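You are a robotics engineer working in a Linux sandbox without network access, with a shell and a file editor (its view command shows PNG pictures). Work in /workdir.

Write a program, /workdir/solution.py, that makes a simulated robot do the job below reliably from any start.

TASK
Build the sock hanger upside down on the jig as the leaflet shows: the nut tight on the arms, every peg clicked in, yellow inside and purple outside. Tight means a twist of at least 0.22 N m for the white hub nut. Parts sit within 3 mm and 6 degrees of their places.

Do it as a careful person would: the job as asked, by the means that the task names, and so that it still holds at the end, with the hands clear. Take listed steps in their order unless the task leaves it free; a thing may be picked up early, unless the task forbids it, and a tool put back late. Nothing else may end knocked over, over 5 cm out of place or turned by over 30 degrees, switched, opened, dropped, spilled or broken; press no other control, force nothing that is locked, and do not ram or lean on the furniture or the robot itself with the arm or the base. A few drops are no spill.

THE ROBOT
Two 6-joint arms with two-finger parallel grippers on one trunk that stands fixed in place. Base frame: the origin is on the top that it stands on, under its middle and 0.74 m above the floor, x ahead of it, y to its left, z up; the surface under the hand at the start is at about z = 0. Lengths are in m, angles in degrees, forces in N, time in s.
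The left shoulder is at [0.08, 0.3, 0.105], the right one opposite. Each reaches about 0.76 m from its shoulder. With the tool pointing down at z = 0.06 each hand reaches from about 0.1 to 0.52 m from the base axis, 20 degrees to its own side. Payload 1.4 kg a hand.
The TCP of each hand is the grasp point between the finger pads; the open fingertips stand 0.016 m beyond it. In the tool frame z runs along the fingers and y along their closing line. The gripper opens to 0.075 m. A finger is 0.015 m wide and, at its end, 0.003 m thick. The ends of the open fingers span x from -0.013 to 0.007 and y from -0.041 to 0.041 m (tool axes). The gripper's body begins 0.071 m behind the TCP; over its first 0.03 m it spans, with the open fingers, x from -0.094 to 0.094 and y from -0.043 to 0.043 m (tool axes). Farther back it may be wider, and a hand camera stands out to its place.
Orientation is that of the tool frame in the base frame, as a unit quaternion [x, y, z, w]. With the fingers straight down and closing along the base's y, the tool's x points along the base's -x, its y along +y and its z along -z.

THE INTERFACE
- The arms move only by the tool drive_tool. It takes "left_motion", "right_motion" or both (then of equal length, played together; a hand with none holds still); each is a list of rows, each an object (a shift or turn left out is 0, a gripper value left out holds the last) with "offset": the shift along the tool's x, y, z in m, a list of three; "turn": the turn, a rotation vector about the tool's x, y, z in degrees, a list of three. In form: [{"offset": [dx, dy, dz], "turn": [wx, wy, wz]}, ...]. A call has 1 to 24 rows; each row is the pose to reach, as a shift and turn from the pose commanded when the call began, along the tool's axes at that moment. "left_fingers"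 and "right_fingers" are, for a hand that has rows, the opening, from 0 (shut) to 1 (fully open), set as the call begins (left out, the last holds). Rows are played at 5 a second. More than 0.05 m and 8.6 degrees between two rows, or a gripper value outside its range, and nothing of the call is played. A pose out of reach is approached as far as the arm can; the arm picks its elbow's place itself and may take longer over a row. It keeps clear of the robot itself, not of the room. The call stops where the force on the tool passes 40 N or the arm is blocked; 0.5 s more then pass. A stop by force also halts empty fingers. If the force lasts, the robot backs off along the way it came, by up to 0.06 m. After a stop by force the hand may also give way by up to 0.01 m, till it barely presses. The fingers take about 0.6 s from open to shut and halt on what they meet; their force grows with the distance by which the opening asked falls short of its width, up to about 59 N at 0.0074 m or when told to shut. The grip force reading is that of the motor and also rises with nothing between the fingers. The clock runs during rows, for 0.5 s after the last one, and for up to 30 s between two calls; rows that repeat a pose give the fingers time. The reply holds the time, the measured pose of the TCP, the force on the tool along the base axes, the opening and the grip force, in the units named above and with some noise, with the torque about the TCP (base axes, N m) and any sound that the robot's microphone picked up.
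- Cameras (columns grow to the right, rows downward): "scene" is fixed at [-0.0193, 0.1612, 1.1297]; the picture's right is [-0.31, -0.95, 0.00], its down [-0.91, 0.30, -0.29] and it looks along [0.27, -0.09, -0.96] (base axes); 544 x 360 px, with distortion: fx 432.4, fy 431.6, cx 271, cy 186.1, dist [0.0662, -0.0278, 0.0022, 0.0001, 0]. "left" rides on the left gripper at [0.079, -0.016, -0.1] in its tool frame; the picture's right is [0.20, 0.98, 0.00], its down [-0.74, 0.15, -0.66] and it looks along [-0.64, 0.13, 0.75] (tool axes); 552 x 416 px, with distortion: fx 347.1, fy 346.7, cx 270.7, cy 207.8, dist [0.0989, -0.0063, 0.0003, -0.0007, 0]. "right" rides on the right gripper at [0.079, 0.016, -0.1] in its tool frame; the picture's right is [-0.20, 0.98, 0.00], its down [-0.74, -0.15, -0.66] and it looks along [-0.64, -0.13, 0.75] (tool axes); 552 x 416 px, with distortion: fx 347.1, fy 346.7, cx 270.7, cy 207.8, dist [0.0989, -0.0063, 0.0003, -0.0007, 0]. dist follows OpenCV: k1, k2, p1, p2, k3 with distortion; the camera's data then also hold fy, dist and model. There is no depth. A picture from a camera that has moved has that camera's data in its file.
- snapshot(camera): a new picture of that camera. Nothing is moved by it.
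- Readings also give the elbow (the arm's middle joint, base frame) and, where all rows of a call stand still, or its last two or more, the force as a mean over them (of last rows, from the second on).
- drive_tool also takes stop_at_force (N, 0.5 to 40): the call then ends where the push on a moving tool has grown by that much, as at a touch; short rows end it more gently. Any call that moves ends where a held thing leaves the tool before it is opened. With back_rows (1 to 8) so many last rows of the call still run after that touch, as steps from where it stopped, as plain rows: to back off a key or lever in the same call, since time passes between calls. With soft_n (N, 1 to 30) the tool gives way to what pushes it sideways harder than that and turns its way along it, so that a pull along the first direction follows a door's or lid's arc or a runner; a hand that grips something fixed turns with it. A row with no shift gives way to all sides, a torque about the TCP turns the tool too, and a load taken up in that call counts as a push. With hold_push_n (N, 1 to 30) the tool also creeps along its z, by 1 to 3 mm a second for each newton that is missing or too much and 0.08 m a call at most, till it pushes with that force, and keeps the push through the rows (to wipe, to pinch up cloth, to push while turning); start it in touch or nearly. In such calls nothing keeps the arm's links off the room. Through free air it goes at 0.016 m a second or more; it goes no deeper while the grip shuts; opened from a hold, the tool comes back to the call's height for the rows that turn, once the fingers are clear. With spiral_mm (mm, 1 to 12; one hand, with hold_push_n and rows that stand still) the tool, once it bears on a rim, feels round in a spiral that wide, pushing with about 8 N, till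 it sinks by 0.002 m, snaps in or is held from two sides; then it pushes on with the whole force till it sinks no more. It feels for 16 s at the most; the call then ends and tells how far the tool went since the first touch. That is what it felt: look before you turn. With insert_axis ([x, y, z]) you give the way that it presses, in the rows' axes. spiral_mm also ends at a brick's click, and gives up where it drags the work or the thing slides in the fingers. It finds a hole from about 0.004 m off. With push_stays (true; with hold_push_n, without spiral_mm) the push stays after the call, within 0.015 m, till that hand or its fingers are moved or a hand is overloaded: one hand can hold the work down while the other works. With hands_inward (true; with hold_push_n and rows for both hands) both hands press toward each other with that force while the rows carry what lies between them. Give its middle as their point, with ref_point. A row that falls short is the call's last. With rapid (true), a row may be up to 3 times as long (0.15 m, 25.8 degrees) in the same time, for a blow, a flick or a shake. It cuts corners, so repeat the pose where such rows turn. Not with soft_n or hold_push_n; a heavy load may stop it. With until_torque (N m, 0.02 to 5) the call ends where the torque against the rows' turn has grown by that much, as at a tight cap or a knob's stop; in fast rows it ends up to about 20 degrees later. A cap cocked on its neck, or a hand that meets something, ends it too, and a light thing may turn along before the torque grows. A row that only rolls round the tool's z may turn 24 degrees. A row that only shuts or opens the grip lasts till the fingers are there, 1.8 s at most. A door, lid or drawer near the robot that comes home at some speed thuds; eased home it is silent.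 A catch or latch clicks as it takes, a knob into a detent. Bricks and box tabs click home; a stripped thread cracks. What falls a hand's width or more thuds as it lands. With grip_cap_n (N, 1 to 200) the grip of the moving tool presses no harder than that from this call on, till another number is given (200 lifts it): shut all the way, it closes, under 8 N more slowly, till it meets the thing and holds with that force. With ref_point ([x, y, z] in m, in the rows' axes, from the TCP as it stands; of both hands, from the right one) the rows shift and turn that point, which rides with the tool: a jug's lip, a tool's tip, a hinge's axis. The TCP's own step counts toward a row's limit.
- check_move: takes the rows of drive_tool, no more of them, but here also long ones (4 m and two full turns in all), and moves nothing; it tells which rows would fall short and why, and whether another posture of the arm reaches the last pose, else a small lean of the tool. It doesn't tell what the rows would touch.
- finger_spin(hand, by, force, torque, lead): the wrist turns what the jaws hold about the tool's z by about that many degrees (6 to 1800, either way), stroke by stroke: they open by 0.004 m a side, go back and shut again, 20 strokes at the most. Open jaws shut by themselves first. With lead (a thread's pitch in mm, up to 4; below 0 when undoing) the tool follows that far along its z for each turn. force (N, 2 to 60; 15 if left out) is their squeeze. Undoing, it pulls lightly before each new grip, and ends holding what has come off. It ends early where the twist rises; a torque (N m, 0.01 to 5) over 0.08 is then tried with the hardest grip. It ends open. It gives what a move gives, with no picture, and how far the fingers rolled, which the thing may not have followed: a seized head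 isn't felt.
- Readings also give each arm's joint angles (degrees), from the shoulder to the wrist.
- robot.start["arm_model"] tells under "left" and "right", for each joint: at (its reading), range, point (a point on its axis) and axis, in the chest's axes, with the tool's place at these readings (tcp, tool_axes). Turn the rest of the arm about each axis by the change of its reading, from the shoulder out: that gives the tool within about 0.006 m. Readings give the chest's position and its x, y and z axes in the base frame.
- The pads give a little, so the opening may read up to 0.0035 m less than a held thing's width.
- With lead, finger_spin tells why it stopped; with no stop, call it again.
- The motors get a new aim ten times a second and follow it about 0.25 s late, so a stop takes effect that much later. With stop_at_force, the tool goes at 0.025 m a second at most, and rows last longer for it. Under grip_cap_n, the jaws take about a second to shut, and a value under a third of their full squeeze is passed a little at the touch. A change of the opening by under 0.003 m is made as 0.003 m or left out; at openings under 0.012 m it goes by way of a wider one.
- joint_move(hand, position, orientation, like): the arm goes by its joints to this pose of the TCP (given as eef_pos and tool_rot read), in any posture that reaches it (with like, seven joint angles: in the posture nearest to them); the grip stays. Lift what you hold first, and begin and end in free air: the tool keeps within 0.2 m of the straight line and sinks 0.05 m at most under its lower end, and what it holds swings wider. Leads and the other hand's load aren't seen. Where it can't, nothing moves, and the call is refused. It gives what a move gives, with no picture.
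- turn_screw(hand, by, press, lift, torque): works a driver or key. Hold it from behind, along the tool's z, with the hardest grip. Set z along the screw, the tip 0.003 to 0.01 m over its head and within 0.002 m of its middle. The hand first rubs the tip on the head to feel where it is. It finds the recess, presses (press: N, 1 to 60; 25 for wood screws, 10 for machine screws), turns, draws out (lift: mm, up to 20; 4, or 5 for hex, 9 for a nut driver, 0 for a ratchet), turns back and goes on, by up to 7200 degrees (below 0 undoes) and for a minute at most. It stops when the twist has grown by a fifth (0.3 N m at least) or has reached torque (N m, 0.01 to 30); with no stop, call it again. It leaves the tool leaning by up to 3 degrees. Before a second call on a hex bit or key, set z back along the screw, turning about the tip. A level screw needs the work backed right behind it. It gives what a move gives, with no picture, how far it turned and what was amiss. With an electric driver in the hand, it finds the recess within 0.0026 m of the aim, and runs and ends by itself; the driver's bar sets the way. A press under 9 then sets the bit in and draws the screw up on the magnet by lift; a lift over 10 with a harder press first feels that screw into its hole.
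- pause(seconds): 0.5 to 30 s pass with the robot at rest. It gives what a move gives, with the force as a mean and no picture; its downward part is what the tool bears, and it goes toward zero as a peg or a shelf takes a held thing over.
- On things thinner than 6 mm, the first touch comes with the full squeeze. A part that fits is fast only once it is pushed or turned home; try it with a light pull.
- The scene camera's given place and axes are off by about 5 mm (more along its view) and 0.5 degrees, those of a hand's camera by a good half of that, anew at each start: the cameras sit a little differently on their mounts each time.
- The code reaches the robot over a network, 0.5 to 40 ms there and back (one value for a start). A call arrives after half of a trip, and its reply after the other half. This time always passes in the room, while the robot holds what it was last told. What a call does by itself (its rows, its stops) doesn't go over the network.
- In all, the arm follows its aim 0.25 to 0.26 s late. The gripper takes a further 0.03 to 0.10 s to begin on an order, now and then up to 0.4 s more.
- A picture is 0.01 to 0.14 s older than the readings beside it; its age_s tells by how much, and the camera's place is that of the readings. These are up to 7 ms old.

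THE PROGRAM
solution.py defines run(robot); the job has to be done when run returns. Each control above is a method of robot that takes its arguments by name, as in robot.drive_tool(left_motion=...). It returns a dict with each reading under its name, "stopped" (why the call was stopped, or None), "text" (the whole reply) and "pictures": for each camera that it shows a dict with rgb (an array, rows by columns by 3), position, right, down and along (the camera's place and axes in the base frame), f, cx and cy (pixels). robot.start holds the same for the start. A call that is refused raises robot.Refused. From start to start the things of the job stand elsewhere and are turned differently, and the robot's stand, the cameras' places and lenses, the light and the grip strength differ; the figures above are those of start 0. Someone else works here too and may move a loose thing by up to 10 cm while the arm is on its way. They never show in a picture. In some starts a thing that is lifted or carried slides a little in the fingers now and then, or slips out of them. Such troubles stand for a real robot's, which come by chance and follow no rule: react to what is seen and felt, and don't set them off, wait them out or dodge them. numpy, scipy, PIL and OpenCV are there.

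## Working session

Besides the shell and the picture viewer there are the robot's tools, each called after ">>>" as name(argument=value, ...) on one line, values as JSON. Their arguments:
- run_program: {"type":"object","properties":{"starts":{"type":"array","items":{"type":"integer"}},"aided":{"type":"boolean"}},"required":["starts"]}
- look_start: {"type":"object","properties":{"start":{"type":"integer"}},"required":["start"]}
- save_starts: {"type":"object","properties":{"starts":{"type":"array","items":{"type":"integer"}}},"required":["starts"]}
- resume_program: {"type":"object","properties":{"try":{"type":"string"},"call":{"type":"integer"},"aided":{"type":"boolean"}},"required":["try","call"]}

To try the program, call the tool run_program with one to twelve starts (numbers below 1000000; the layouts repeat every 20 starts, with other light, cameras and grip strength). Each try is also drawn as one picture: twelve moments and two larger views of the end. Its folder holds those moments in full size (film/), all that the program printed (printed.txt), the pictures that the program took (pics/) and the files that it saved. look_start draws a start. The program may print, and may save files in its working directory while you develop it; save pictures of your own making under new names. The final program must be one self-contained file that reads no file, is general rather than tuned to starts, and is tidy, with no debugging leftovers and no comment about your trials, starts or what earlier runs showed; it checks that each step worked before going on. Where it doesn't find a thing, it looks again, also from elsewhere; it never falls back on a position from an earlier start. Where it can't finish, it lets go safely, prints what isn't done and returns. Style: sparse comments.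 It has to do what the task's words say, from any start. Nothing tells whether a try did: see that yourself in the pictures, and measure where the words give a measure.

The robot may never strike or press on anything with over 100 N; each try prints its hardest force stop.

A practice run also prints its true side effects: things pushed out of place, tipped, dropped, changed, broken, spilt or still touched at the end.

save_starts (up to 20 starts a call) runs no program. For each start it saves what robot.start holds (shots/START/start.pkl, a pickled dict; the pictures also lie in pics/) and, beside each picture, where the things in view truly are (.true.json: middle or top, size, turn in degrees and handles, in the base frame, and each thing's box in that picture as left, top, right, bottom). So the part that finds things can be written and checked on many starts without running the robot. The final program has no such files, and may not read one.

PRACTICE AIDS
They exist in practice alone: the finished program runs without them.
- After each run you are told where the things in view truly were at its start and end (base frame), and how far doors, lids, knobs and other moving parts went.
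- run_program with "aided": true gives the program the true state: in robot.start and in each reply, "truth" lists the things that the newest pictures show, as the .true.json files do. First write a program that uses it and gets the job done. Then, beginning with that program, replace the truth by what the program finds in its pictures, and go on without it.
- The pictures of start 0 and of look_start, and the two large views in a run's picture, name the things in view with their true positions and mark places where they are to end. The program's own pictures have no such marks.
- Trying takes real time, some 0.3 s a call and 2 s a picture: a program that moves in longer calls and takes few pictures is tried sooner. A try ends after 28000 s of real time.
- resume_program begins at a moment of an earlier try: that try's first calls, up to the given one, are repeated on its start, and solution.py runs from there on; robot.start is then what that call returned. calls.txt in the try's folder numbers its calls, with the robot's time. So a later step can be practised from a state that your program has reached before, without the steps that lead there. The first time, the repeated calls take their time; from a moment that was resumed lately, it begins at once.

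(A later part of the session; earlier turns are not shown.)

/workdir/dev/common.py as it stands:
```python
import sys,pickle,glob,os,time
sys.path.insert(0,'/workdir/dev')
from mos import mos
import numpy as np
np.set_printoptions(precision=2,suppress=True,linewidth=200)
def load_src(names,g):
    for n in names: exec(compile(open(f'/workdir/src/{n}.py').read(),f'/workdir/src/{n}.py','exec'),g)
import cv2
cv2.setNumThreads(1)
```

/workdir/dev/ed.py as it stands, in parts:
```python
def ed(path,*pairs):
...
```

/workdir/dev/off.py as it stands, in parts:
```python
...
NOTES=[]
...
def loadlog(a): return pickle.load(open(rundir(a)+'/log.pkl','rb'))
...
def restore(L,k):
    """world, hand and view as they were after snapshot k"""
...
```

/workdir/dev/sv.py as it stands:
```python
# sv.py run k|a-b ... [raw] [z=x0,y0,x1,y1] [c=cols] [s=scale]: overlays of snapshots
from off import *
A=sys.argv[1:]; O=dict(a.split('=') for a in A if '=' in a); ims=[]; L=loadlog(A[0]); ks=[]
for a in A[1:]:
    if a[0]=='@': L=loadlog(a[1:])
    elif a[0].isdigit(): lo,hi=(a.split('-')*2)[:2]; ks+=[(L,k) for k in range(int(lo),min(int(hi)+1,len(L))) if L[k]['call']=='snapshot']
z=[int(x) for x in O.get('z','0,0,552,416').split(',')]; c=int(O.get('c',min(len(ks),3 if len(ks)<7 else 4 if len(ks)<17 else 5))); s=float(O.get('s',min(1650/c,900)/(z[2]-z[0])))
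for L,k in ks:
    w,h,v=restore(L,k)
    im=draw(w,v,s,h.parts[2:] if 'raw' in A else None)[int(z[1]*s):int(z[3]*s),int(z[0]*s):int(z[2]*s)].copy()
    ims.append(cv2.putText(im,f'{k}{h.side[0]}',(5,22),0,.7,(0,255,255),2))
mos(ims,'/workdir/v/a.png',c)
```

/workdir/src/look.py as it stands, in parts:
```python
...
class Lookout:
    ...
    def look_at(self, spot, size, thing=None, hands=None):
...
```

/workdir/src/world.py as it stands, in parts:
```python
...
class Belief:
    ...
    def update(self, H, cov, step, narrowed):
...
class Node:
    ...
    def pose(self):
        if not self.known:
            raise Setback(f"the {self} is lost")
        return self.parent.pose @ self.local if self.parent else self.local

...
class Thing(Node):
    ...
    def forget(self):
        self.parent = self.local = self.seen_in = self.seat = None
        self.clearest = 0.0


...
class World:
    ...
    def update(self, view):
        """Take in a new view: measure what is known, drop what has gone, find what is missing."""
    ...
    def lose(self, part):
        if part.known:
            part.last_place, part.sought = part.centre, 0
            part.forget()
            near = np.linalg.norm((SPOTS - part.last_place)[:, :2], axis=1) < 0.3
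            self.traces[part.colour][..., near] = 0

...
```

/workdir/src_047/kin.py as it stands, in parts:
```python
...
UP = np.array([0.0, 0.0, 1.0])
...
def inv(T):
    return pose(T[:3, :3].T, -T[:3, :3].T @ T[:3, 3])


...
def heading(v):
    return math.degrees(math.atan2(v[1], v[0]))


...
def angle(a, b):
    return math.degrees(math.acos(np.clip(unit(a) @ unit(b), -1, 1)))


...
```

```bash
cd /workdir && cat src/motion.py && cat src/models.py
```

```text
# ------------------------------------------------------------------ motion

STAND = Shape([lathe([(58, 0), (58, 50), (45, 130)], n=10), box(-120, 30, -30, 30, 0, 700),
               *(lathe([(42, 0), (42, 75)], 60, y, 10) for y in (-300, 300)),
               *(box(20, 90, y - 100, y + 100, 0, 3) for y in (-300, 300))], step=3)
WALL = Shape([box(0, 900, -1500, 1500, 0, 1500)], step=500)
LEVERS = np.radians([0.5, 0.45, 0.4, 0.28, 0.2, 0.14])
PARKED = np.array([-50.0, -15.0, 100.0, 70.0, 90.0, 0.0])
FRICTION_LAG = np.array([0.15, 0.15, 0.22, 0.16, 0.16, 0.22])
SHAKE = np.outer(np.linspace(0.6, 0, 10) * (-1) ** np.arange(10), (1, 1, -1, 1, -1, 1))
STANDOFF, WIDE_OPEN = 0.03, 0.075
COMPLIANCE = np.array([0.74, 0.77, 0.74, 6.2, 7.0, 6.0])  # degrees per N m


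def span(turns):
    """About how far the hand goes when the joints turn by so much."""
    return np.linalg.norm(turns * LEVERS, axis=-1)


@functools.lru_cache(maxsize=None)
def hand_shape(side, opening_mm):
    y = -16 * SIDE[side]
    fingers = [(solid + (0, opening_mm / 2, 0)) * (1, s, 1)
               for solid in FINGER_SOLIDS for s in (1, -1)]
    return Shape([*fingers, box(-99, 8, -47, 47, -103, -59), box(62, 99, y - 19, y + 19, -123, -84),
                  lathe([(35, -205), (35, -103)], x=-44, n=8),
                  box(-10, 62, y - 14, y + 14, -126, -97)], step=1.0)


class Room:
    """All that one arm has to keep clear of, as it is known just now."""

    def __init__(self, hand, skip=()):
        self.hand, world, other = hand, hand.world, hand.other
        items = [(thing.kind.shape, thing.pose, 0.005 * (thing is world.leaflet))
                 for thing in world.present() if thing not in (*skip, hand.load)]
        parked, self.other_links = other.links(PARKED)
        items += [(STAND, np.eye(4), 0.0), (other.shape(), parked, 0.04)]
        if world.leaflet.known:
            items.append((WALL, world.wall(), 0.0))
        self.items = [(shape, inv(T), apply(T, shape.probes), extra) for shape, T, extra in items]
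        self.centres = np.array([apply(T, shape.centre) for shape, T, _ in items])
        self.radii = np.array([shape.radius + extra for shape, _, extra in items])

    def clearance(self, shape, T, cap=0.02):
        back, probes = inv(T), apply(T, shape.probes)
        least = min(cap, probes[:, 2].min())
        bounds = shape.distance(apply(back, self.centres)) - self.radii
        for k in np.flatnonzero(bounds < cap):
            obstacle, into, points, extra = self.items[k]
            least = min(least, obstacle.clearance(apply(into, probes), cap + extra) - extra,
                        shape.clearance(apply(back, points), cap + extra) - extra)
        return least

    def sift(self, tools, opening):
        """A quick, rough test of many tool poses: False where the hand has no room."""
        fine = self.hand.solve(tools)[1] > 4
        pts = apply_each(tools[fine], self.hand.shape(opening).probes[::9])
        hit = pts[..., 2] < 0
        for (obstacle, into, _, _), centre, radius in zip(self.items, self.centres, self.radii):
            if (np.linalg.norm(tools[fine, :3, 3] - centre, axis=1) < radius + 0.22).any():
                local = apply(into, pts)
                near = ((local > obstacle.low - 0.003) & (local < obstacle.high + 0.003)).all(-1)
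                hit[near] |= obstacle.distance(local[near]) < 0.003
        fine[fine] = ~hit.any(1)
        return fine

    def own_clearance(self, tool, links):
        """How far the hand, opened wide, stays from its own upper arm."""
        own = apply(inv(tool), links[:4, None]) - self.hand.shape(WIDE_OPEN).probes
        return (np.linalg.norm(own, axis=2).min(1) - LINK_RADII[:4]).min()

    def can_press(self, T, point, force):
        """Whether the robot takes a command that lies far enough beyond T to press so hard."""
        q = self.hand.solve(T)[0]
        q = q + self.hand.strain(q, point, -force * UP)
        return ((q > JOINT_LOW) & (q < JOINT_HIGH)).all() and (
            self.own_clearance(*self.hand.links(q)) > -0.008)

    def link_clearance(self, links, tool):
        shape = self.hand.shape(WIDE_OPEN)
        apart = np.linalg.norm(links[:, None] - self.other_links, axis=2) - LINK_RADII
        near = shape.distance(apply(inv(tool), self.other_links))
        least = min((apart.min(1) - LINK_RADII).min() - 0.02, (near - LINK_RADII).min() - 0.02,
                    self.own_clearance(tool, links) - 0.008)
        moving, radii = links[2:], LINK_RADII[2:]
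        bounds = np.linalg.norm(moving[:, None] - self.centres, axis=2) - self.radii
        for k in np.flatnonzero(bounds.min(0) < 0.07):
            obstacle, into, _, extra = self.items[k]
            least = min(least, (obstacle.distance(apply(into, moving)) - radii).min() - extra)
        return least

    def pose_clearance(self, T, opening=None, loaded=True):
        q, room = self.hand.solve(T)
        return self.arm_clearance(q, opening, loaded, T) if room > 1 else -1.0

    def arm_clearance(self, q, opening=None, loaded=True, T=None):
        shape, load = self.hand.shape(opening), self.hand.load
        tool, links = self.hand.links(q)
        tool = tool if T is None else T
        least = self.clearance(shape, tool)
        if load and loaded:
            least = min(least, self.clearance(load.kind.shape, tool @ load.local))
        return least if least < -0.005 else min(least, self.link_clearance(links, tool))

    def route(self, start, goal):
        """Waypoints in joint space; the way may be as tight as its ends only near to them."""
        ends = np.array([start, goal])
        tight = np.array([self.arm_clearance(q) for q in ends]) - 0.001

        def passable(a, b, margin=0.012):
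            count = math.ceil(span(b - a) / 0.012) + 1
            order = np.argsort(np.arange(1, count + 1) * 0.618034 % 1) + 0.5
            return all(self.arm_clearance(q)
                       >= min(margin, (tight + 0.2 * (span(q - ends) - 0.03).clip(0)).min())
                       for q in a + np.outer(order / count, b - a))

        if passable(start, goal):
            return [goal]
        return self._hop(ends, passable) or self._burrow(ends, passable)

    def _hop(self, ends, passable):
        """The shortest way through a roadmap whose edges are checked as they are needed."""
        nodes = np.array([*ends, *(q for end in ends for q in self._detours(end, 42)
                                   if passable(q, q))])
        lengths, checked = span(nodes[:, None] - nodes) + 0.05, set()
        for _ in range(600):
            cost, before = dijkstra(lengths, indices=1, return_predecessors=True)
            if np.isinf(cost[0]):
                break
            path = [0]
            while path[-1] != 1:
                path.append(before[path[-1]])
            for a, b in zip(path, path[1:]):
                if (a, b) not in checked and not passable(nodes[a], nodes[b]):
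                    lengths[a, b] = lengths[b, a] = 0
                    break
                checked.add((a, b))
            else:
                return list(nodes[path[1:]])
        return None

    def _burrow(self, ends, passable):
        """A way through narrows, from random trees of short steps that grow until they meet."""
        trees = [[[end]] for end in ends]
        aims = [q for end in ends for q in self._detours(end, 900)]
        for aim in self.hand.world.rng.permutation(aims):
            reached = []
            for tree in trees:
                path = tree[span([branch[-1] for branch in tree] - aim).argmin()]
                for q in np.linspace(path[-1], aim, int(span(aim - path[-1]) / 0.02) + 2)[1:]:
                    if not passable(path[-1], q, 0.006):
                        break
                    tree.append(path := [*path, q])
                else:
                    reached.append(path)
            if len(reached) == 2:
                return reached[0][1:] + reached[1][-2::-1]
        raise Setback("no clear way")

    def _detours(self, q, count):
        hand, rng = self.hand, self.hand.world.rng
        tool = hand.links(q)[0]
        out = direction(-SIDE[hand.side] * q[0])
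        poses = [shifted(tool, d * way) for d in (0.02, 0.05, 0.1) for way in (UP, -tool[:3, 2])]
        poses += [shifted(tool, (0.04 + yaw % 60 / 700) * direction(yaw) + z * UP)
                  for yaw in range(0, 360, 30) for z in (0.01, 0.1)]
        for k in range(count):
            size = rng.uniform(0.2, 1) * (k < 30 or k % 2)
            T = spun(tool, np.cross(out, UP), size * rng.uniform(-10, 45), tool[:3, 3])
            T = spun(T, UP, rng.normal(0, 40) * (k > 30), tool[:3, 3])
            poses.append(shifted(T, size * 0.17 * UP + rng.normal(0, 0.04, 3) * (1, 1, size)))
        joints, room = hand.solve(np.array(poses))
        tucked = [(q[0], *arm, 90, roll) for arm in ((-10, 100, 65), (5, 80, 60), (0, 75, 40))
                  for roll in (q[5], 0)]
        return [*np.array(tucked), *joints[room > 2]][:count]


class Hand(Linkage):
    """Drives one arm to true poses."""

    def __init__(self, robot, world, side):
        super().__init__(world.belief, side)
        self.robot, self.world = robot, world
        self.reply, self.sounds = robot.start, ""
        self.read(robot.start)
        self.command = self.posture.joints

    def shape(self, opening=None):
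        opening = self.posture.opening if opening is None else opening
        return hand_shape(self.side, math.ceil(opening * 500) * 2)

    def solve(self, T):
        return inverse(self.side, inv(self.base) @ T, self.bias)

    def joints_for(self, T):
        q, room = self.solve(T)
        if room < 0:
            raise Setback("out of reach")
        return q + self.bias - self.bias_at(q)

    def call(self, control, **arguments):
        try:
            self.reply = getattr(self.robot, control)(**arguments)
        except self.robot.Refused as refusal:
            raise Setback(str(refusal)) from refusal
        self.read(self.reply)
        self.sounds += str(self.reply.get("heard", ""))
        return self.reply

    def play(self, path, opening=None, **options):
        """Play joint positions as rows."""
        if opening is not None:
            options[f"{self.side}_fingers"] = float(np.clip(opening / WIDE_OPEN, 0, 1))
        for first in range(0, len(path), 24):
            back = inv(forward(self.side, self.command))
            moves = [back @ forward(self.side, q) for q in path[first:first + 24]]
            options[f"{self.side}_motion"] = [
                {"offset": move[:3, 3].tolist(), "turn": np.degrees(rotvec(move[:3, :3])).tolist()}
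                for move in moves]
            reply = self.call("drive_tool", **options)
            self.command = path[first:first + 24][-1]
            short = next((key for key in reply if "reach" in key), None)
            trouble = reply["stopped"] or short
            note("play", self, trouble)  # DEV
            if short:
                self.relax()
            elif trouble:
                self.command = self.posture.joints
            if self.load and self.posture.opening < 0.002:
                trouble = f"the {self.load} slipped out"
                self.world.lose(self.load)
                self.load = None
            if trouble:
                raise Setback(trouble)

    def rows(self, start, goal):
        for count in itertools.count(1):
            path = np.linspace(start, goal, count + 1)
            poses = [forward(self.side, q) for q in path]
            if not any(differ(A, B, 0.035, 7.5) for A, B in zip(poses, poses[1:])):
                return list(path[1:])

    def resync(self):
        """Command the pose outright; rows are relative, so their small errors add up."""
        T = forward(self.side, self.command)
        with contextlib.suppress(Setback):
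            self.call("joint_move", hand=self.side, position=T[:3, 3].tolist(),
                      orientation=Rotation.from_matrix(T[:3, :3]).as_quat().tolist(),
                      like=list(self.reply[f"{self.side}_joint angles"]))

    def relax(self):
        """Command the pose that the hand has, until it no longer presses on anything."""
        for _ in range(5):
            self.command = self.posture.joints
            self.resync()
            self.call("pause", seconds=0.5)
            note("relax", self.thrust())  # DEV
            if self.thrust() < 3:
                break

    def thrust(self):
        force = self.reply.get(f"{self.side}_mean force", self.reply[f"{self.side}_ft_force"])
        return np.linalg.norm(force)

    def travel(self, goal, opening=None):
        """Go to a pose or to joint angles by a way that touches nothing."""
        if goal is not PARKED:
            self.other.park()
        goal = self.joints_for(goal) if np.ndim(goal) == 2 else np.array(goal, float)
        if opening is not None and abs(opening - self.posture.opening) > 0.002:
            self.free_fingers(opening)
        path = [self.command]
        for q in Room(self).route(self.posture.joints, goal):
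            path += [*self.rows(path[-1], q), q]
        self.play(path[1:])
        self.resync()

    def free_fingers(self, opening):
        """Set the opening, after drawing back as far as it takes to have room for that."""
        room, widths = Room(self), np.linspace(self.posture.opening, opening, 3)[1:]
        for rise in (0.0, 0.03, 0.06, 0.1):
            for T in (self.pose @ flat(0, 0, -rise, 0), shifted(self.pose, rise * UP)):
                if all(room.pose_clearance(T, width) > 0.005 for width in widths):
                    if rise:
                        self.travel(T)
                    return self.set_fingers(opening, 1)
        self.park()
        return self.set_fingers(opening, 1)

    def park(self):
        if abs(self.posture.joints - PARKED).max() > 3:
            self.travel(PARKED)

    def slide(self, T, pace=0.01, opening=None, **options):
        """Go straight to a nearby pose, leading each joint by the lag that friction causes."""
        distance, turn = gap(self.pose, T)
        count = math.ceil(max(distance / pace, turn / 5, 0.1))
        self.trace([between(self.pose, T, (k + 1) / count) for k in range(count)],
                   opening, **options)

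    def back_off(self):
        for distance in (STANDOFF, STANDOFF / 2):
            with contextlib.suppress(Setback):
                return self.slide(self.pose @ pose(None, (0, 0, -distance)), 0.006)
        return None

    def trace(self, poses, opening=None, **options):
        last, path = self.posture.joints, [self.command]
        lead = np.clip((self.command - last) / FRICTION_LAG, -1, 1)
        for q in map(self.joints_for, poses):
            lead, last = np.clip(lead + (q - last) / 0.05, -1, 1), q
            path += self.rows(path[-1], q + lead * FRICTION_LAG)
        self.play(path[1:] + path[-1:], opening, **options)

    def strain(self, q, point, force):
        """How far the command has to lie beyond q for the soft joints to push at a point."""
        _, points, axes = chain(self.side, q + self.bias)
        J = twists(apply(self.base, points) - point, axes @ self.base[:3, :3].T)
        return COMPLIANCE * np.degrees(J[:3].T @ force)

    def push(self, poses, point, forces, shake=False, **options):
        """Go through the poses, or stay at one, pressing straight down with each force in turn."""
        path, point = [self.command], apply(inv(self.pose), point)
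        for k, T in enumerate(np.broadcast_to(poses, (len(forces), 4, 4))):
            q = self.joints_for(T) + shake * SHAKE[min(k, len(SHAKE) - 1)]
            path += self.rows(path[-1], q + self.strain(q, apply(T, point), -forces[k] * UP))
        self.play(path[1:], **options)

    def settle(self, T, tolerance=0.0006):
        """Shake the joints about a pose, ever less, so that friction leaves them in the middle."""
        for attempt in range(4):
            q = self.joints_for(T)
            if attempt:
                self.command = q + np.clip((self.posture.joints - q) / 2, -0.3, 0.3)
            self.play(self.rows(self.command, q) + list(q + SHAKE * (1 + attempt / 5)))
            note("settle", (T - self.pose)[:3, 3] * 1000)  # DEV
            if np.linalg.norm((T - self.pose)[:3, 3] * (1, 1, 0.15)) < tolerance:
                break

    def sees(self, T, pts):
        """Which points the camera would have in view, past the hand and its load, from T."""
        pts, eye = apply(inv(T), pts), self.camera.local[:3, 3]
        x, y, z = apply(inv(self.camera.local), pts).T
        shown = (abs(x) < 0.7 * z) & (abs(y) < 0.53 * z)
        for thing in filter(None, (*self.parts, self.load)):
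            back = inv(thing.local)
            shown &= ~thing.kind.shape.blocks(apply(back, eye), apply(back, pts))
        return shown

    def set_fingers(self, opening, rows=2, **options):
        self.play([self.command] * rows, opening, **options)
        return self.posture.opening

    def picture(self):
        return View(self.robot.snapshot(camera=self.side)["pictures"][self.side], self)


# ------------------------------------------------------------------ models

JIG_TOP, TRAY_TOP, BLOCK_TOP = 70.0, 16.0, 64.0
PIN_RADIUS, ARM_HEIGHT, STEM = 24.0, 15.0, 9.5
PEG_HOLES = {"yellow": 56.0, "purple": 102.0}
TRAY_HOLES = [(x, y, TRAY_TOP) for x in (-75, -25, 25, 75) for y in (-48, 0, 48)]
LEAFLET_FACE = pose(np.column_stack([(0, -1, 0), (0.5, 0, 0.866), (-0.866, 0, 0.5)]), (0, 0, 2))
LEAFLET_SHEET, LEAFLET_SQUARE = (-210, 210, 0, 297), (107, 197, 22, 106)

PEG_SOLIDS = [lathe([(6.2, 0), (6.2, 4)]), mirrored([(8.6, 8.2), (6.3, 42.5), (3.6, 52.3)], 11.8),
              lathe([(1.8, -STEM), (2.8, -8), (2.6, 8.2)], n=12)]
FINGER_RINGS = np.array([oblong(-6, 6.2, 0, 2.8, 15.9), oblong(-26.2, 6.5, 0, 7.4, -11),
                         oblong(-75.6, 6.3, 6, 24, -50.5), oblong(-95, 6, 7, 28, -62)])
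FINGER_SOLIDS = [FINGER_RINGS[k:k + 2] for k in range(3)]


def hub_solids():
    solids = [lathe([(42, 0), (42, 4)], n=48), lathe([(7.7, 4), (7.7, 38.5), (5.8, 40.7)]),
              slab(46, 11.8, -9.4, 0)]
    wedge = np.array([[(28.1, -7.2, z), (38.8, -13.4, z), (38.8, 13.4, z), (28.1, 7.2, z)]
                      for z in (4, 11.1)])
    pin = lathe([(2.8, 4), (2.8, 12), (1.8, 13)], PIN_RADIUS, n=12)
    for k in range(6):
        solids += [wedge @ about(UP, 60 * k + 30).T, pin @ about(UP, 60 * k).T]
    bends = np.radians(np.arange(0, 271, 30))
    hook = [(0, 0, -9)] + [(16 * math.sin(a), 0, 16 * math.cos(a) - 39) for a in bends]
    return solids + [rod(a, b, 2.7) for a, b in zip(hook, hook[1:])]


class Kind:
    """A sort of thing: its shape, the coloured marks it is found by and the ways it rests."""

    def __init__(self, name, shape, error, score, marks=None, rests=((0, 0),), period=360,
                 twins=(), play=(0, 0, 0, 0, 0, 0), fitted_above=-1.0, odd_rests=()):
        self.score = score
        self.name, self.shape, self.marks, self.period = name, shape, marks or shape, period
        self.twins, self.play, self.fitted_above = twins, spread(*play), fitted_above
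        self.steady = [self.resting(*rest) for rest in rests]
        self.rests = self.steady + [self.resting(*rest) for rest in odd_rests]
        turn = math.degrees(error / 1000 / shape.radius)
        A = adjoint(pose(None, shape.centre))
        self.noise = A @ spread(error, error, error, turn, turn, turn) @ A.T

    def resting(self, tilt, roll):
        R = about((1, 0, 0), tilt) @ about(UP, roll)
        x, y, _ = R @ self.shape.centre
        return pose(R, (-x, -y, -(self.shape.corners @ R[2]).min() if tilt else 0.0))


def spread(x, y, z, tilt_x, tilt_y, yaw):
    """Covariance of a pose from deviations in mm and degrees."""
    return np.diag(np.r_[np.array([x, y, z]) / 1000, np.radians([tilt_x, tilt_y, yaw])] ** 2)


def slotted(name, solids, length, width, top, error):
    slot = slab(length, width, top - 0.1, top)
    return Kind(name, Shape(solids, [(slot[1], UP)], 1.2), error, 0.78, Shape([slot]),
                period=180, fitted_above=0.05)


JIG = slotted("jig", [slab(290, 270, 58, JIG_TOP), box(100, 120, -125, 125, 0, 58),
                      box(-120, -100, -125, 125, 0, 58)], 47.2, 13.1, JIG_TOP, 0.3)
BLOCK = slotted("block", [slab(90, 60, 0, BLOCK_TOP)], 52, 16, BLOCK_TOP, 0.5)
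TRAY = Kind("tray", Shape([slab(190, 132, 0, TRAY_TOP)], step=1.2), 0.5, 0.8,
            Shape([PEG_SOLIDS[1] + hole for hole in TRAY_HOLES], step=5), period=180,
            fitted_above=0.0155)
LEAFLET = Kind("leaflet", Shape([apply(LEAFLET_FACE, box(*LEAFLET_SHEET, -2, 0)),
                                 box(4, 150, -210, 210, 0, 1)],
                                [(apply(LEAFLET_FACE, oblong(*LEAFLET_SQUARE, 0)),
                                  LEAFLET_FACE[:3, 2])], 1.5), 3.0, 0.55, fitted_above=0.0015)
HUB = Kind("hub", Shape(hub_solids()), 0.15, 0.55, play=(0.7, 0.7, 0.7, 2.5, 2.5, 10),
           rests=[(55, 10), (55, 170)] + [(139.5, roll) for roll in range(30, 360, 60)],
           odd_rests=[(0, 0), (180, 0)],
           twins=[flat(0, 0, 0, yaw) for yaw in range(60, 360, 60)])
ARM = Kind("arm", Shape([box(-8.5, 22, -7, 7, 5, ARM_HEIGHT), box(22, 114, -7, 7, 0, ARM_HEIGHT)],
                        [(ring(x, 0, ARM_HEIGHT, 3.4), UP) for x in (0, *PEG_HOLES.values())]
                        + [(ring(0, 0, 5, 3.4), -UP)]),
           0.1, 0.68, rests=[(0, 0), (90, 0), (-90, 0), (180, 0)],
           twins=[spun(spun(np.eye(4), (1, 0, 0), roll, (0, 0, 0.0075)), UP, yaw, (0.05275, 0, 0))
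                  for roll in (0, 90, 180, 270) for yaw in (0, 180)][1:])
NUT = Kind("nut", Shape([lathe([(27, 0), (27, 3.7)], n=40), lathe([(17.2, 3.7), (17.2, 22)], n=32)],
                        [(ring(0, 0, 22, 8.3, 24), UP), (ring(0, 0, 0, 8.3, 24), -UP)]),
           0.15, 0.58, rests=[(0, 0), (118, 0), (180, 0)])
PEG = Kind("peg", Shape(PEG_SOLIDS), 0.25, 0.5, rests=[(90, 0), (94, 90)], odd_rests=[(0, 0)],
           play=(0.3, 0.3, 0, 1, 1, 3))
FINGERS = [Kind("finger", Shape([solid * (1, s, 1) for solid in FINGER_SOLIDS]), 0.3, 0.5,
                fitted_above=-0.045) for s in (1, -1)]
RAIL = Kind("rail", Shape([box(-95, 7, -50, 50, -85, -59)], step=5), 1.0, 1.0)
```

```bash
cd /workdir && cat src/plan.py
```

```text
# ---------------------------------------------------------------- planning

Grasp = namedtuple("Grasp", "tool width cost entry opening", defaults=(None, None))
Move = namedtuple("Move", "hand grasp seat cost stops")
Drag = namedtuple("Drag", "hand start end cost")

PAD, TIP = np.array([-0.003, 0.0, 0.006]), np.array([0.0, 0.0, 0.016])
GAPE, LET_GO, HOVER, NEARLY_SHUT = 0.014, 0.01, 0.012, 0.004
REGRASP_COST, CLICK_FORCE = 3.0, 25


class Seat(namedtuple("Seat", "holder local depth final steady", defaults=(False, True))):
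    """A place for a part, in the axes of the thing that takes it, and how deep it goes in."""

    @property
    def pose(self):
        return self.holder.pose @ self.local

    @property
    def clicks(self):
        return self.final and self.holder.kind is ARM


def pinches(point, closing, inward, leans, width, cost=0.0, floor=-100.0):
    """Grasps at a point (mm), leaning about the closing line, with the fingers above a floor."""
    for lean, flip in itertools.product(leans, (1, -1)):
        z = about(closing, lean) @ inward
        T = frame(z, flip * np.cross(closing, z), np.divide(point, 1000)) @ pose(None, -PAD)
        lowest = apply(T, FINGER_RINGS[:2].reshape(-1, 3) / 1000)[:, 2].min()
        yield Grasp(shifted(T, UP * max(floor / 1000 - lowest, 0)), width / 1000, cost)


def lying_pinches(rest, point, closing, leans, width, floor):
    """Grasps from above on a part that lies on its side."""
    point = 1000 * apply(rest, np.divide(point, 1000))
    for grasp in pinches(point, closing, -UP, leans, width, 1.0, floor):
        yield grasp._replace(tool=inv(rest) @ grasp.tool)


def hub_grasps():
    for yaw in range(0, 180, 15):
        yield from pinches((0, 0, 28), direction(yaw), -UP, range(-70, 71, 10), 15.5, floor=15)
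    for yaw in range(30, 360, 60):
        out = direction(yaw)
        yield from pinches(35 * out + 5.5 * UP, UP, -out, range(-45, 46, 15), 11.1, 0.3)
    for x in (-13, 0, 13):
        yield from pinches((x, 0, -13), direction(90), UP, range(-45, 46, 15), 12, 0.6)
    yield from pinches((14, 0, -42), direction(90), UP, range(-105, 106, 15), 5.5, 1.2)


def arm_grasps():
    leans = range(-50, 51, 10)
    for x in (40, 56, 76, 100):
        for grasp in pinches((x, 0, 0), direction(90), -UP, leans, 14, ((x - 48) / 40) ** 2, 2.5):
            yield grasp._replace(cost=grasp.cost + 0.6 * (grasp.tool[0, 0] > 0))
    for x in (0, 106):
        yield from pinches((x, 0, 0), direction(90), -UP, leans, 14, 2.0, 2.5)
    for x, roll in itertools.product((5, 56, 100), (90, 180, 270)):
        z, width = (10, 10) if x < 22 and roll != 180 else (7.5, 14.5)
        yield from lying_pinches(ARM.resting(roll, 0), (x, 0, z), direction(90), leans, width, 6)


def nut_grasps():
    for yaw in range(0, 180, 15):
        yield from pinches((0, 0, 0), direction(yaw), -UP, range(-70, 71, 10), 34.4, floor=6.5)
        yield from pinches((0, 0, 0), direction(yaw + 7), -UP, range(-25, 26, 10), 34.4, 1.5, 12)
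        yield from pinches((0, 0, 2), direction(yaw), UP, range(-90, 91, 15), 54, 1.0)


def end_on(tool):
    """Whether the camera looks along a peg that is held so, and can't see its tip."""
    return tool[2, 0] > 0.2


def peg_grasps():
    grasps = [*pinches((0, 0, 36), direction(90), -UP, range(-60, 61, 10), 11.8, 0.2),
              *pinches((0, 0, 34), direction(0), -UP, range(-60, 61, 10), 15.5)]
    leans = (-44, -40, -34, -28, -15, 0, 15, 28, 34, 40, 44)
    for tilt, roll, width in ((90, 0, 15.5), (94, 90, 11.8), (90, 180, 15.5), (94, 270, 11.8)):
        grasps += lying_pinches(PEG.resting(tilt, roll), (0, 0, 33), direction(0), leans, width, 2)
    return [grasp._replace(cost=grasp.cost + 1.5 * end_on(grasp.tool)) for grasp in grasps]


@functools.lru_cache(maxsize=None)
def grasps_of(kind):
    def fits(grasp):
        jaws = hand_shape("left", math.ceil(grasp.width * 500 + 1) * 2)
        return jaws.clearance(apply(inv(grasp.tool), kind.shape.probes), 0.01) > 0

    make = {HUB: hub_grasps, ARM: arm_grasps, NUT: nut_grasps, PEG: peg_grasps}[kind]
    return [grasp._replace(entry=grasp.tool, opening=grasp.width + GAPE)
            for grasp in make() if fits(grasp)]


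def awkwardness(hand, poses, depths, tools):
    """Cost of every grasp at every pose, infinite where the arm can't come, lift and leave."""
    tools = np.asarray(poses)[:, None] @ np.asarray(tools)
    costs = np.full(tools.shape[:2], np.inf, np.float32)
    low = np.array([(0.099, 0, -0.084, 1), (-0.099, 0.047, -0.059, 1), (-0.099, -0.047, -0.059, 1)])
    likely = (tools[..., 2, 2] < -0.3) & ((tools[..., 2, :] @ low.T).min(-1) > 0.002)
    tools, lifted, backed = tools[likely], tools[likely], tools[likely]
    lifted[:, 2, 3] += np.asarray(depths)[np.nonzero(likely)[0]] + HOVER
    backed[:, :3, 3] -= STANDOFF * tools[:, :3, 2]
    q, room = hand.solve(np.array([tools, lifted, backed]))
    room, lean = room.min(0), np.degrees(np.arccos(-tools[:, 2, 2].clip(-1, 1)))
    strain = (lean / 35) ** 2 + ((q[0, :, 4] - 90) / 45) ** 2 + (q[0, :, 5] / 200) ** 2
    costs[likely] = np.where(room > 4, strain + 6 / room.clip(1), np.inf)
    return costs


def drawn(tools, shift, turn):
    """Tool poses after a shift of the fingertips and a turn about them."""
    tools = pose(None, shift) @ tools @ pose(None, TIP)
    tools[..., :3, :3] = turn @ tools[..., :3, :3]
    return tools @ pose(None, -TIP)


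class Planner:
    """Chooses hand, grasp and seat for a part, by way of rests on the table where needed."""

    def __init__(self, hands, part, shunned=()):
        self.part, self.world, self.shunned = part, hands[0].world, shunned
        self.held = part.parent in hands
        self.hands = [part.parent, part.parent.other] if self.held else hands
        self.grasps = grasps_of(part.kind)
        if self.held:
            tool, width = inv(part.local), part.parent.posture.opening
            self.grasps = [Grasp(tool, width, 0.0, tool, width), *self.grasps]
        self.rooms = [Room(hand, [part]) for hand in self.hands]
        self.origin = Seat(part, np.eye(4), self.world.sunk(part), False)

    def workable(self, room, seat, grasp):
        tool, opening = seat.pose @ grasp.tool, grasp.width + LET_GO
        if seat is self.origin:
            tool, opening = seat.pose @ grasp.entry, grasp.opening
        lifted = shifted(tool, UP * (seat.depth + HOVER))
        poses = [tool, lifted, *(shifted(tool, -d * tool[:3, 2]) for d in (STANDOFF / 2, STANDOFF))]
        margin = -0.001 if self.held and grasp is self.grasps[0] else 0.0015
        if seat.clicks and not room.can_press(tool, seat.pose[:3, 3], CLICK_FORCE):
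            return False
        return all(room.pose_clearance(T, opening, False) > margin for T in poses)

    def skewed(self, count=8000):
        """Grasps that come at the part askew, so that it turns into line as the fingers shut."""
        T, rng, shape = self.part.pose, self.world.rng, self.part.kind.shape
        plain = [grasp for grasp in self.grasps if (T @ grasp.tool)[2, 2] < -0.4]
        plain = [plain[k] for k in rng.integers(len(plain), size=count)]
        skews = rng.uniform(-1, 1, (count, 7)) * rng.uniform(0.1, 1, (count, 1)) ** 0.5
        grasps = []
        for grasp, (yaw, sway, lean, x, y, z, gape) in zip(plain, skews):
            tool = grasp.tool @ spun(np.eye(4), (0, 1, 0), 6 * lean, PAD)
            entry, pivot = T @ tool, apply(T @ tool, (0, 0, 0.01))
            entry = spun(entry, np.cross(entry[:3, 1], UP), 25 * sway, pivot)
            entry = spun(entry, UP, 50 * yaw, pivot)
            out = pose(None, (0.004 * x, 0, -0.005 * abs(z)))
            cost = grasp.cost / 2 + 2 + 2 * (yaw ** 2 + 2 * sway ** 2 + z ** 2)
            grasps.append(Grasp(tool @ out, grasp.width, cost,
                                inv(T) @ entry @ out @ flat(0, 0.008 * y, 0, 0),
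                                min(grasp.opening + 0.03 * abs(yaw) + 0.006 * gape, WIDE_OPEN)))
        found = []
        for hand, room in zip(self.hands, self.rooms):
            costs = awkwardness(hand, [T], [self.origin.depth], [g.entry for g in grasps])[0]
            costs += [grasp.cost for grasp in grasps]
            costs[~room.sift(T @ [g.entry for g in grasps], GAPE)] = np.inf
            usable = (grasps[k] for k in np.argsort(costs)[:min(np.isfinite(costs).sum(), 1500)]
                      if hand.shape(grasps[k].opening - 0.002).clearance(
                          apply(inv(grasps[k].entry), shape.probes), 0.01) > 0.002
                      and self.workable(room, self.origin, grasps[k]))
            found += itertools.islice(usable, 25)
        return found

    def plan(self, seats):
        """The next move on the cheapest way to one of the final seats, or None."""
        seats = [self.origin, *seats]
        final = np.array([seat.final for seat in seats])
        poses, depths = [seat.pose for seat in seats], [seat.depth for seat in seats]
        tools, _, _, entries, _ = zip(*self.grasps)
        costs = np.array([np.vstack([awkwardness(hand, poses[:1], depths, entries),
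                                     awkwardness(hand, poses[1:], depths[1:], tools)])
                          for hand in self.hands])
        costs[:, final] *= 1.5
        costs[:, [seat.clicks for seat in seats]] += [15 * end_on(tool) for tool in tools]
        effort = np.array([[grasp.cost + 2 * sum(
            hand is other and gap(grasp.entry, bad.entry)[1] < 12 for other, bad in self.shunned)
            for grasp in self.grasps] for hand in self.hands], np.float32)[:, None]
        checked, anew = set(), effort.copy()
        if self.held:
            costs[:, 0], checked = np.inf, {(0, 0, 0)}
            costs[0, 0, 0], anew[..., 0] = 0, np.inf
        for _ in range(400):
            left = np.where(final, 0, np.inf).astype(np.float32)
            for _ in range(3):
                onward = (costs + left[:, None]).min(1, keepdims=True) + anew
                left = np.minimum(left, (costs + onward).min((0, 2)) + REGRASP_COST)
                left[0] = np.inf
            totals = costs[:, :1] + effort + costs + left[:, None]
            h, s, g = np.unravel_index(totals.argmin(), totals.shape)
            if np.isinf(totals[h, s, g]):
                return None
            move = self.hands[h], self.grasps[g], seats[s], totals[h, s, g]
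            touches = [(h, 0, g), (h, s, g)]
            while not final[s] and len(touches) < 10:
                totals, here = costs[:, s:s + 1] + anew + costs + left[:, None], s
                h, s, g = np.unravel_index(totals.argmin(), totals.shape)
                touches += [(h, here, g), (h, s, g)]
            if all(self._holds(touch, seats, costs, checked) for touch in touches):
                return Move(*move, [seats[s] for _, s, _ in touches[2::2]])
        return None

    def _holds(self, touch, seats, costs, checked):
        """Check a grasp for collisions; if it fails, weed out more of those at the same seat."""
        h, s, g = touch
        others = [k for k in np.argsort(costs[h, s]) if (h, s, k) not in checked]
        for k in [g, *others[:len(seats) // 100]]:
            if (h, s, k) not in checked and np.isfinite(costs[h, s, k]):
                checked.add((h, s, k))
                if not self.workable(self.rooms[h], seats[s], self.grasps[k]):
                    costs[h, s, k] = np.inf
            if np.isfinite(costs[touch]):
                return True
        return False

    def rests(self, attitudes=None):
        """Free places where the part can be put down to be taken anew."""
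        world, kind, room = self.world, self.part.kind, self.rooms[0]
        yaws = range(0, 360, 30)
        seats = [Seat(world.tray, flat(*np.divide(hole, 1000), yaw), STEM / 1000)
                 for hole in world.free_holes() if kind is PEG and not attitudes for yaw in yaws]
        radius = kind.shape.radius + 0.02
        column = Shape([lathe([(1000 * radius, 3), (1000 * radius, 100)], n=10)], step=2)
        feet = [hand.foot for hand in self.hands]
        tops = np.array([world.support(SPOTS + radius * direction(yaw)) for yaw in yaws])
        near = abs(np.linalg.norm(SPOTS[:, None] - feet, axis=2).min(1) - 0.36) < 0.19
        level = (SPOTS + np.outer(tops[0], UP))[near & (tops.std(0) < 1e-6) & world.on_table(SPOTS)]
        spots = []
        for spot in world.rng.permutation(level):
            if (all(np.linalg.norm(spot - other) > 0.07 for other in spots)
                    and room.clearance(column, pose(None, spot)) > 0):
                spots.append(spot)
        back = inv(world.jig.pose)
        return seats + [Seat(world.jig, back @ flat(*spot, yaw) @ rest, 0.0, steady=not attitudes)
                        for spot in spots for rest in attitudes or kind.steady
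                        for yaw in (yaws[:1] if kind is NUT and rest[2, 2] > 0.9 else yaws)]

    def rest_at(self, seats):
        move = self.plan([seat._replace(final=True) for seat in seats])
        return move and move._replace(seat=move.seat._replace(final=False))

    def unload(self, stops=()):
        """A move that puts the held part down, if need be in a way that it can't stay in."""
        T = self.part.pose
        lowest = apply(T, self.part.kind.shape.corners)[:, 2].min()
        T = shifted(T, -np.append(self.part.centre[:2], lowest))
        move = self.rest_at([*stops, *self.rests()])
        for rise in (0.0, 0.005, 0.012):
            move = move or self.rest_at(self.rests([shifted(T, rise * UP)]))
        return move

    def roll_over(self):
        """A move that stands an overturned arm on an edge, from which it tips towards upright."""
        _, sideways, upright = self.part.pose[2, :3]
        if self.part.kind is not ARM or upright > 3 * abs(sideways):
            return None
        roll = 33 if upright > -0.3 else 123
        move = self.rest_at(self.rests([shifted(ARM.resting(tilt, 0), 0.006 * UP)
                                        for tilt in (roll, -roll)]))
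        if move is None:
            return self.rest_at(self.rests())
        return move._replace(seat=move.seat._replace(local=shifted(move.seat.local, -0.006 * UP)))

    def best(self, goals, stops=()):
        move = self.plan(goals)
        if move is None or move.cost > REGRASP_COST + 5:
            seats = [*goals, *stops, *self.rests()]
            move = self.plan(seats) or move
            if not self.held and (move is None or len(self.shunned) > 1):
                self.grasps = self.grasps + self.skewed()
                move = self.plan(seats) or move
        return move

    def touches(self, hand, draws):
        """Tool poses with the shut fingertips on the part, by lean, sway, roll and mm along it."""
        part, shape = self.part, self.part.kind.shape
        places, spots = np.linspace(-53, 53, 11) * (part.kind is ARM), []
        for x in places / 1000:
            plumb = part.top + x * part.pose[:3, 0] - np.outer(np.arange(0, 0.05, 0.001), UP)
            spots.append(plumb[shape.distance(apply(inv(part.pose), plumb)).clip(0.0005).argmin()])
        tools, tips = np.tile(np.eye(4), (len(draws), 1, 1)), hand.shape(0).corners
        tools[:, :3, :3] = Rotation.from_euler("YXZ", draws[:, :3], degrees=True).as_matrix()
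        tools = flat(0, 0, 0, heading(part.centre - hand.foot)) @ tools @ downward((0, 0, 0), 0)
        tips = apply_each(tools, tips[tips[:, 2] > 0])
        lowest = np.exp((tips[..., 2:].min(1, keepdims=True) - tips[..., 2:]) / 0.0005)
        tools[:, :3, 3] = np.array(spots)[abs(draws[:, 3:] - places).argmin(1)]
        tools[:, :3, 3] -= (tips * lowest).sum(1) / lowest.sum(1)
        return tools

    def presses(self, hand, room):
        """Random touches that have room; where they are rare, more are drawn near the best."""
        rng, found = self.world.rng, []
        draws = rng.uniform((-70, -45, -125, -58), (45, 45, 125, 58), (30000, 4))
        for _ in range(5):
            tools = self.touches(hand, draws)
            kept = np.flatnonzero(hand.solve(tools)[1] > 4)[:3000]
            kept = kept[room.sift(tools[kept], 0)]
            gaps = np.array([room.pose_clearance(T, 0) for T in tools[kept]])
            found += list(tools[kept[gaps > 0.003]])
            if len(found) > 500 or not len(kept):
                break
            draws = rng.normal(rng.choice(draws[kept[np.argsort(-gaps)[:12]]], 1000), (2, 5, 6, 7))
        return np.reshape(found, (-1, 4, 4))

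    def drags(self, hand, room):
        """Straight strokes along which a hand can draw the part; a flat hand may right itself."""
        part, presses = self.part, self.presses(hand, room)
        across = direction(heading(part.centre - hand.foot) + 90)
        for yaw, righting in itertools.product(range(0, 360, 15), (False, True)):
            starts, stages = presses, [(0.02 * UP, np.eye(3))]
            for length in np.arange(0.015, 0.2, 0.015):
                shift, turn = length * direction(yaw), about(across, 180 * length * righting)
                stages += [(shift, turn), (shift + 0.02 * UP, turn)]
                for stage in stages[-2:]:
                    starts = starts[room.sift(drawn(starts, *stage), 0)]
                steepest = starts[np.argsort(starts[:, 2, 2])]
                usable = (T for T in (*steepest[:20], *steepest[20::len(starts) // 40 + 1]) if all(
                    room.pose_clearance(drawn(T, *stage), 0) > 0.003 for stage in stages[::-1]))
                blocked = room.clearance(part.kind.shape, shifted(part.pose, shift + 0.004 * UP))
                if blocked < 0 or (start := next(usable, None)) is None:
                    break
                reach = np.linalg.norm(part.centre + shift - hand.foot)
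                if self.world.on_table(part.centre + shift):
                    yield Drag(hand, start, drawn(start, shift, turn),
                               40 * abs(reach - 0.35) + 0.045 / length + righting)

    def drag(self, least_length):
        """A stroke that draws a part which can't be gripped to a handier place, or None."""
        options = []
        for hand, room in zip(self.hands, self.rooms):
            for drag in self.drags(hand, room):
                shift = apply(drag.end, TIP) - apply(drag.start, TIP)
                seat = Seat(self.part, pose(None, shift @ self.part.pose[:3, :3]), 0.0)
                costs = awkwardness(hand, [seat.pose], [0], [g.tool for g in self.grasps])[0]
                grips = sum(np.isfinite(costs[k]) and self.workable(room, seat, self.grasps[k])
                            for k in np.argsort(costs)[:12])
                if grips or np.linalg.norm(shift) > least_length:
                    options.append(drag._replace(cost=drag.cost - 3 * math.sqrt(grips)))
        return min(options, key=lambda drag: drag.cost, default=None)


def next_pair(hands, parts, places):
    """Match parts to places, and return the match for the place that is hardest to reach."""
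    world, grasps = hands[0].world, grasps_of(parts[0].kind)
    tools = [grasp.tool for grasp in grasps]
    picks = np.array([awkwardness(hand, [part.pose for part in parts],
                                  [world.sunk(part) for part in parts], tools) for hand in hands])
    picks += [grasp.cost for grasp in grasps]
    puts = np.array([[awkwardness(hand, [seat.pose for seat in place],
                                  [seat.depth for seat in place], tools).min(0)
                      for place in places] for hand in hands])
    hardness = puts.min((0, 2)).clip(0, 20)
    apart = picks.min((0, 2)).clip(0, 20)[:, None] + hardness + REGRASP_COST
    costs = np.minimum((picks[:, :, None] + puts[:, None]).min((0, 3)), apart)
    costs += 0.01 * np.outer(picks.min((0, 2)).clip(0, 20), hardness)
    p, s = max(zip(*linear_sum_assignment(costs)), key=lambda pair: hardness[pair[1]])
    return parts[p], places[s]
```

```bash
cd /workdir/dev && python3 sv.py 048:200 146-175 raw && echo ok
```

```text
ok
```

View /workdir/v/a.png

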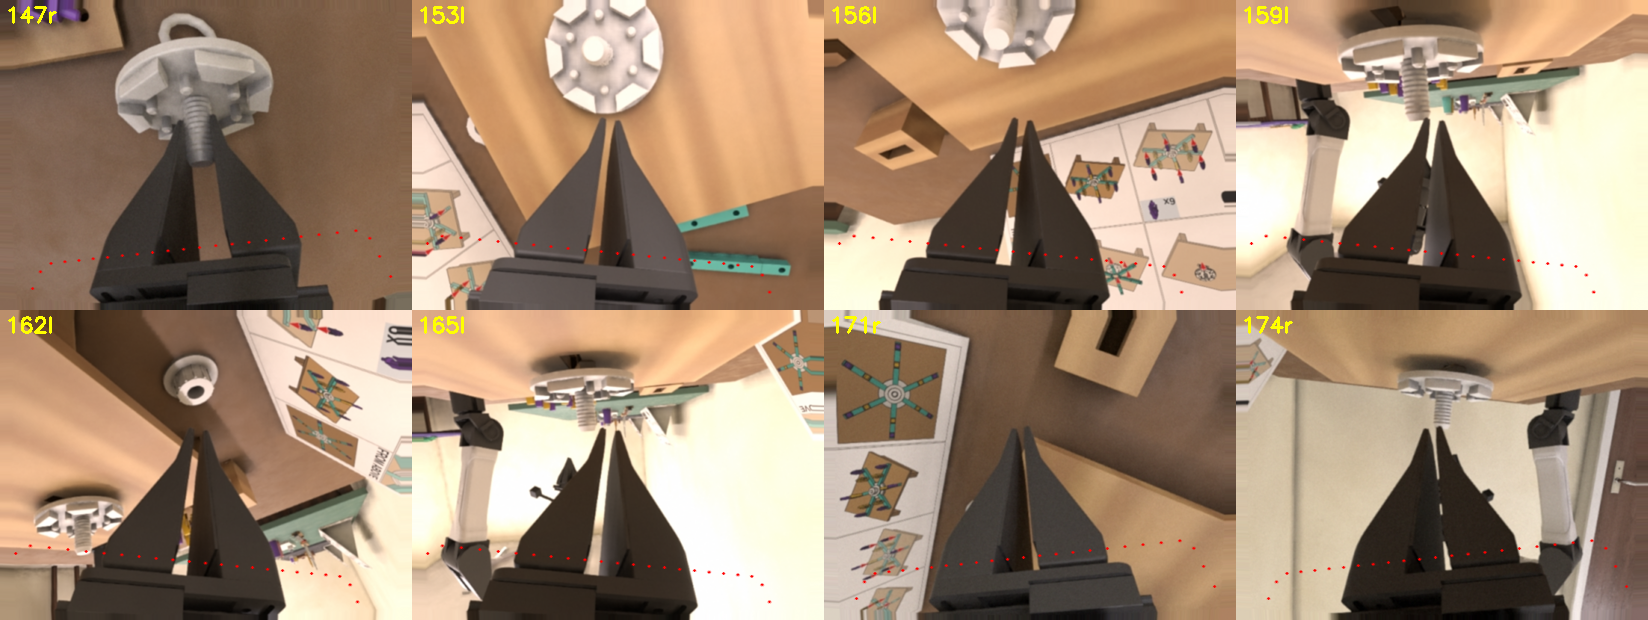

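```bash
cd /workdir/dev && cat ed.py && cat > e20.py <<'EOF'
from ed import ed
ed('look', '''        world = self.world
        marks = [thing for thing in (*world.arms, *world.pegs) if thing.seen_in]
        for hand in self.hands:
            def handiness(mark):
                company = sum(np.linalg.norm(mark.centre - other.centre) < 0.15 for other in marks)
                return 0.02 * min(company, 4) - abs(np.linalg.norm(mark.centre - hand.foot) - 0.36)

            mark = max([*marks, world.jig], key=handiness)
            for _ in range(5):
                self.look_at(mark.top, 0.02, mark, [hand])
''', '''        def handiness(mark):
            company = sum(np.linalg.norm(mark.centre - other.centre) < 0.15 for other in marks)
            return 0.02 * min(company, 4) - abs(np.linalg.norm(mark.centre - hand.foot) - 0.36)

        world = self.world
        for hand in self.hands:
            mark = None
            for _ in range(5):
                marks = [thing for thing in (*world.arms, *world.pegs) if thing.seen_in]
                if mark not in marks:
                    mark = max([*marks, world.jig], key=handiness)
                self.look_at(mark.top, 0.02, mark, [hand])
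''')
ed('world', '''        rests = itertools.starmap(part.kind.resting, self.rng.uniform((26, 0), (180, 360), (50, 2)))
''', '''        attitudes = self.rng.uniform((26, 0), (180, 360), (50, 2))
        rests = [*part.kind.rests, *itertools.starmap(part.kind.resting, attitudes)]
''')
EOF
python3 e20.py; cat r13.py | head -40
```

```text
def ed(path,*pairs):
    path='/workdir/src/'+path+'.py' if '/' not in path else path
    s=open(path).read()
    for a,b in zip(pairs[::2],pairs[1::2]):
        if isinstance(a,tuple):
            assert s.count(a[0])==1,(s.count(a[0]),a[0]); i=s.index(a[0]); j=s.index(a[1],i+1) if a[1] else len(s); s=s[:i]+b+s[j:]
        else:
            assert s.count(a)==1,(s.count(a),a); s=s.replace(a,b)
    open(path,'w').write(s)
from rp import *
import time
w,H,PIC,view=tidy('047:168'); ns=sorted(PIC)
views=[view(n,.075 if n<=0 else .004) for n in ns[:24]]
w.survey(sorted(views,key=lambda v:v.hand.side))
for n in ns[24:]:
    if n>114: break
    w.update(view(n,.004))
print([str(t) for t in w.things if not t.known])
for n in ns:
    if not 130<n<215: continue
    w.lose(w.hub); w.hub.sought=9; NOTES.clear(); t=time.time(); w.update(view(n,.004))
    print(n,[round(float(x[2]),2) for x in NOTES if x[0]=='askew'],[round(float(x[3].score),2) for x in NOTES if x[0]=='fit' and x[2] is w.hub],w.hub.known and (w.hub.centre,round(angle(w.hub.pose[:3,2],UP)),round(heading(w.hub.pose[:3,0]))),round(time.time()-t,1))
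```

```bash
cd /workdir/dev && cat > r14.py <<'EOF'
from off import *
import time
L=loadlog('048:200')
for k in [k for k in range(150,240) if L[k]['call']=='snapshot']:
    w,h,v=restore(L,k)
    if h.load: h.load.forget(); h.load=None
    w.lose(w.hub); w.hub.sought=9; NOTES.clear(); t=time.time(); w.update(v)
    print(k,[round(float(x[2]),2) for x in NOTES if x[0]=='askew'],[round(float(x[3].score),2) for x in NOTES if x[0]=='fit' and x[2] is w.hub],w.hub.known and ((inv(w.jig.pose)@w.hub.pose)[:3,3],round(angle(w.hub.pose[:3,2],UP)),round(heading(w.hub.pose[:3,0]))),round(time.time()-t,1))
EOF
python3 r14.py
```

```text
153 [2.25] [0.43, 0.73] (array([-0.01, -0.  ,  0.08]), 0, 72) 4.3
156 [0.85] [] False 2.8
159 [] [] False 0.4
162 [0.0, 0.0] [0.38] False 4.6
165 [] [] False 0.4
171 [] [] False 0.1
174 [] [0.07] False 1.4
178 [] [] False 0.8
181 [] [] False 0.8
186 [2.29] [0.43, 0.75] (array([-0.01, -0.  ,  0.08]), 0, 72) 4.1
189 [1.84] [] False 3.2
192 [2.12] [0.45, 0.68] (array([-0.01, -0.  ,  0.08]), 0, 72) 3.0
195 [2.14] [0.43, 0.71] (array([-0.01, -0.  ,  0.08]), 0, 72) 3.9
198 [2.14] [0.39, 0.67] (array([-0.01, -0.  ,  0.08]), 0, -108) 4.4
202 [2.16] [0.4, 0.67] (array([-0.01, -0.  ,  0.08]), 0, 72) 3.6
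205 [] [0.15] False 1.0
211 [] [] False 0.5
214 [0.0] [] False 2.3
217 [] [] False 0.4
222 [] [0.11] False 0.8
227 [0.0] [] False 2.4
232 [1.24] [0.2] False 3.1
235 [] [] False 0.2
238 [0.0] [] False 2.7
```

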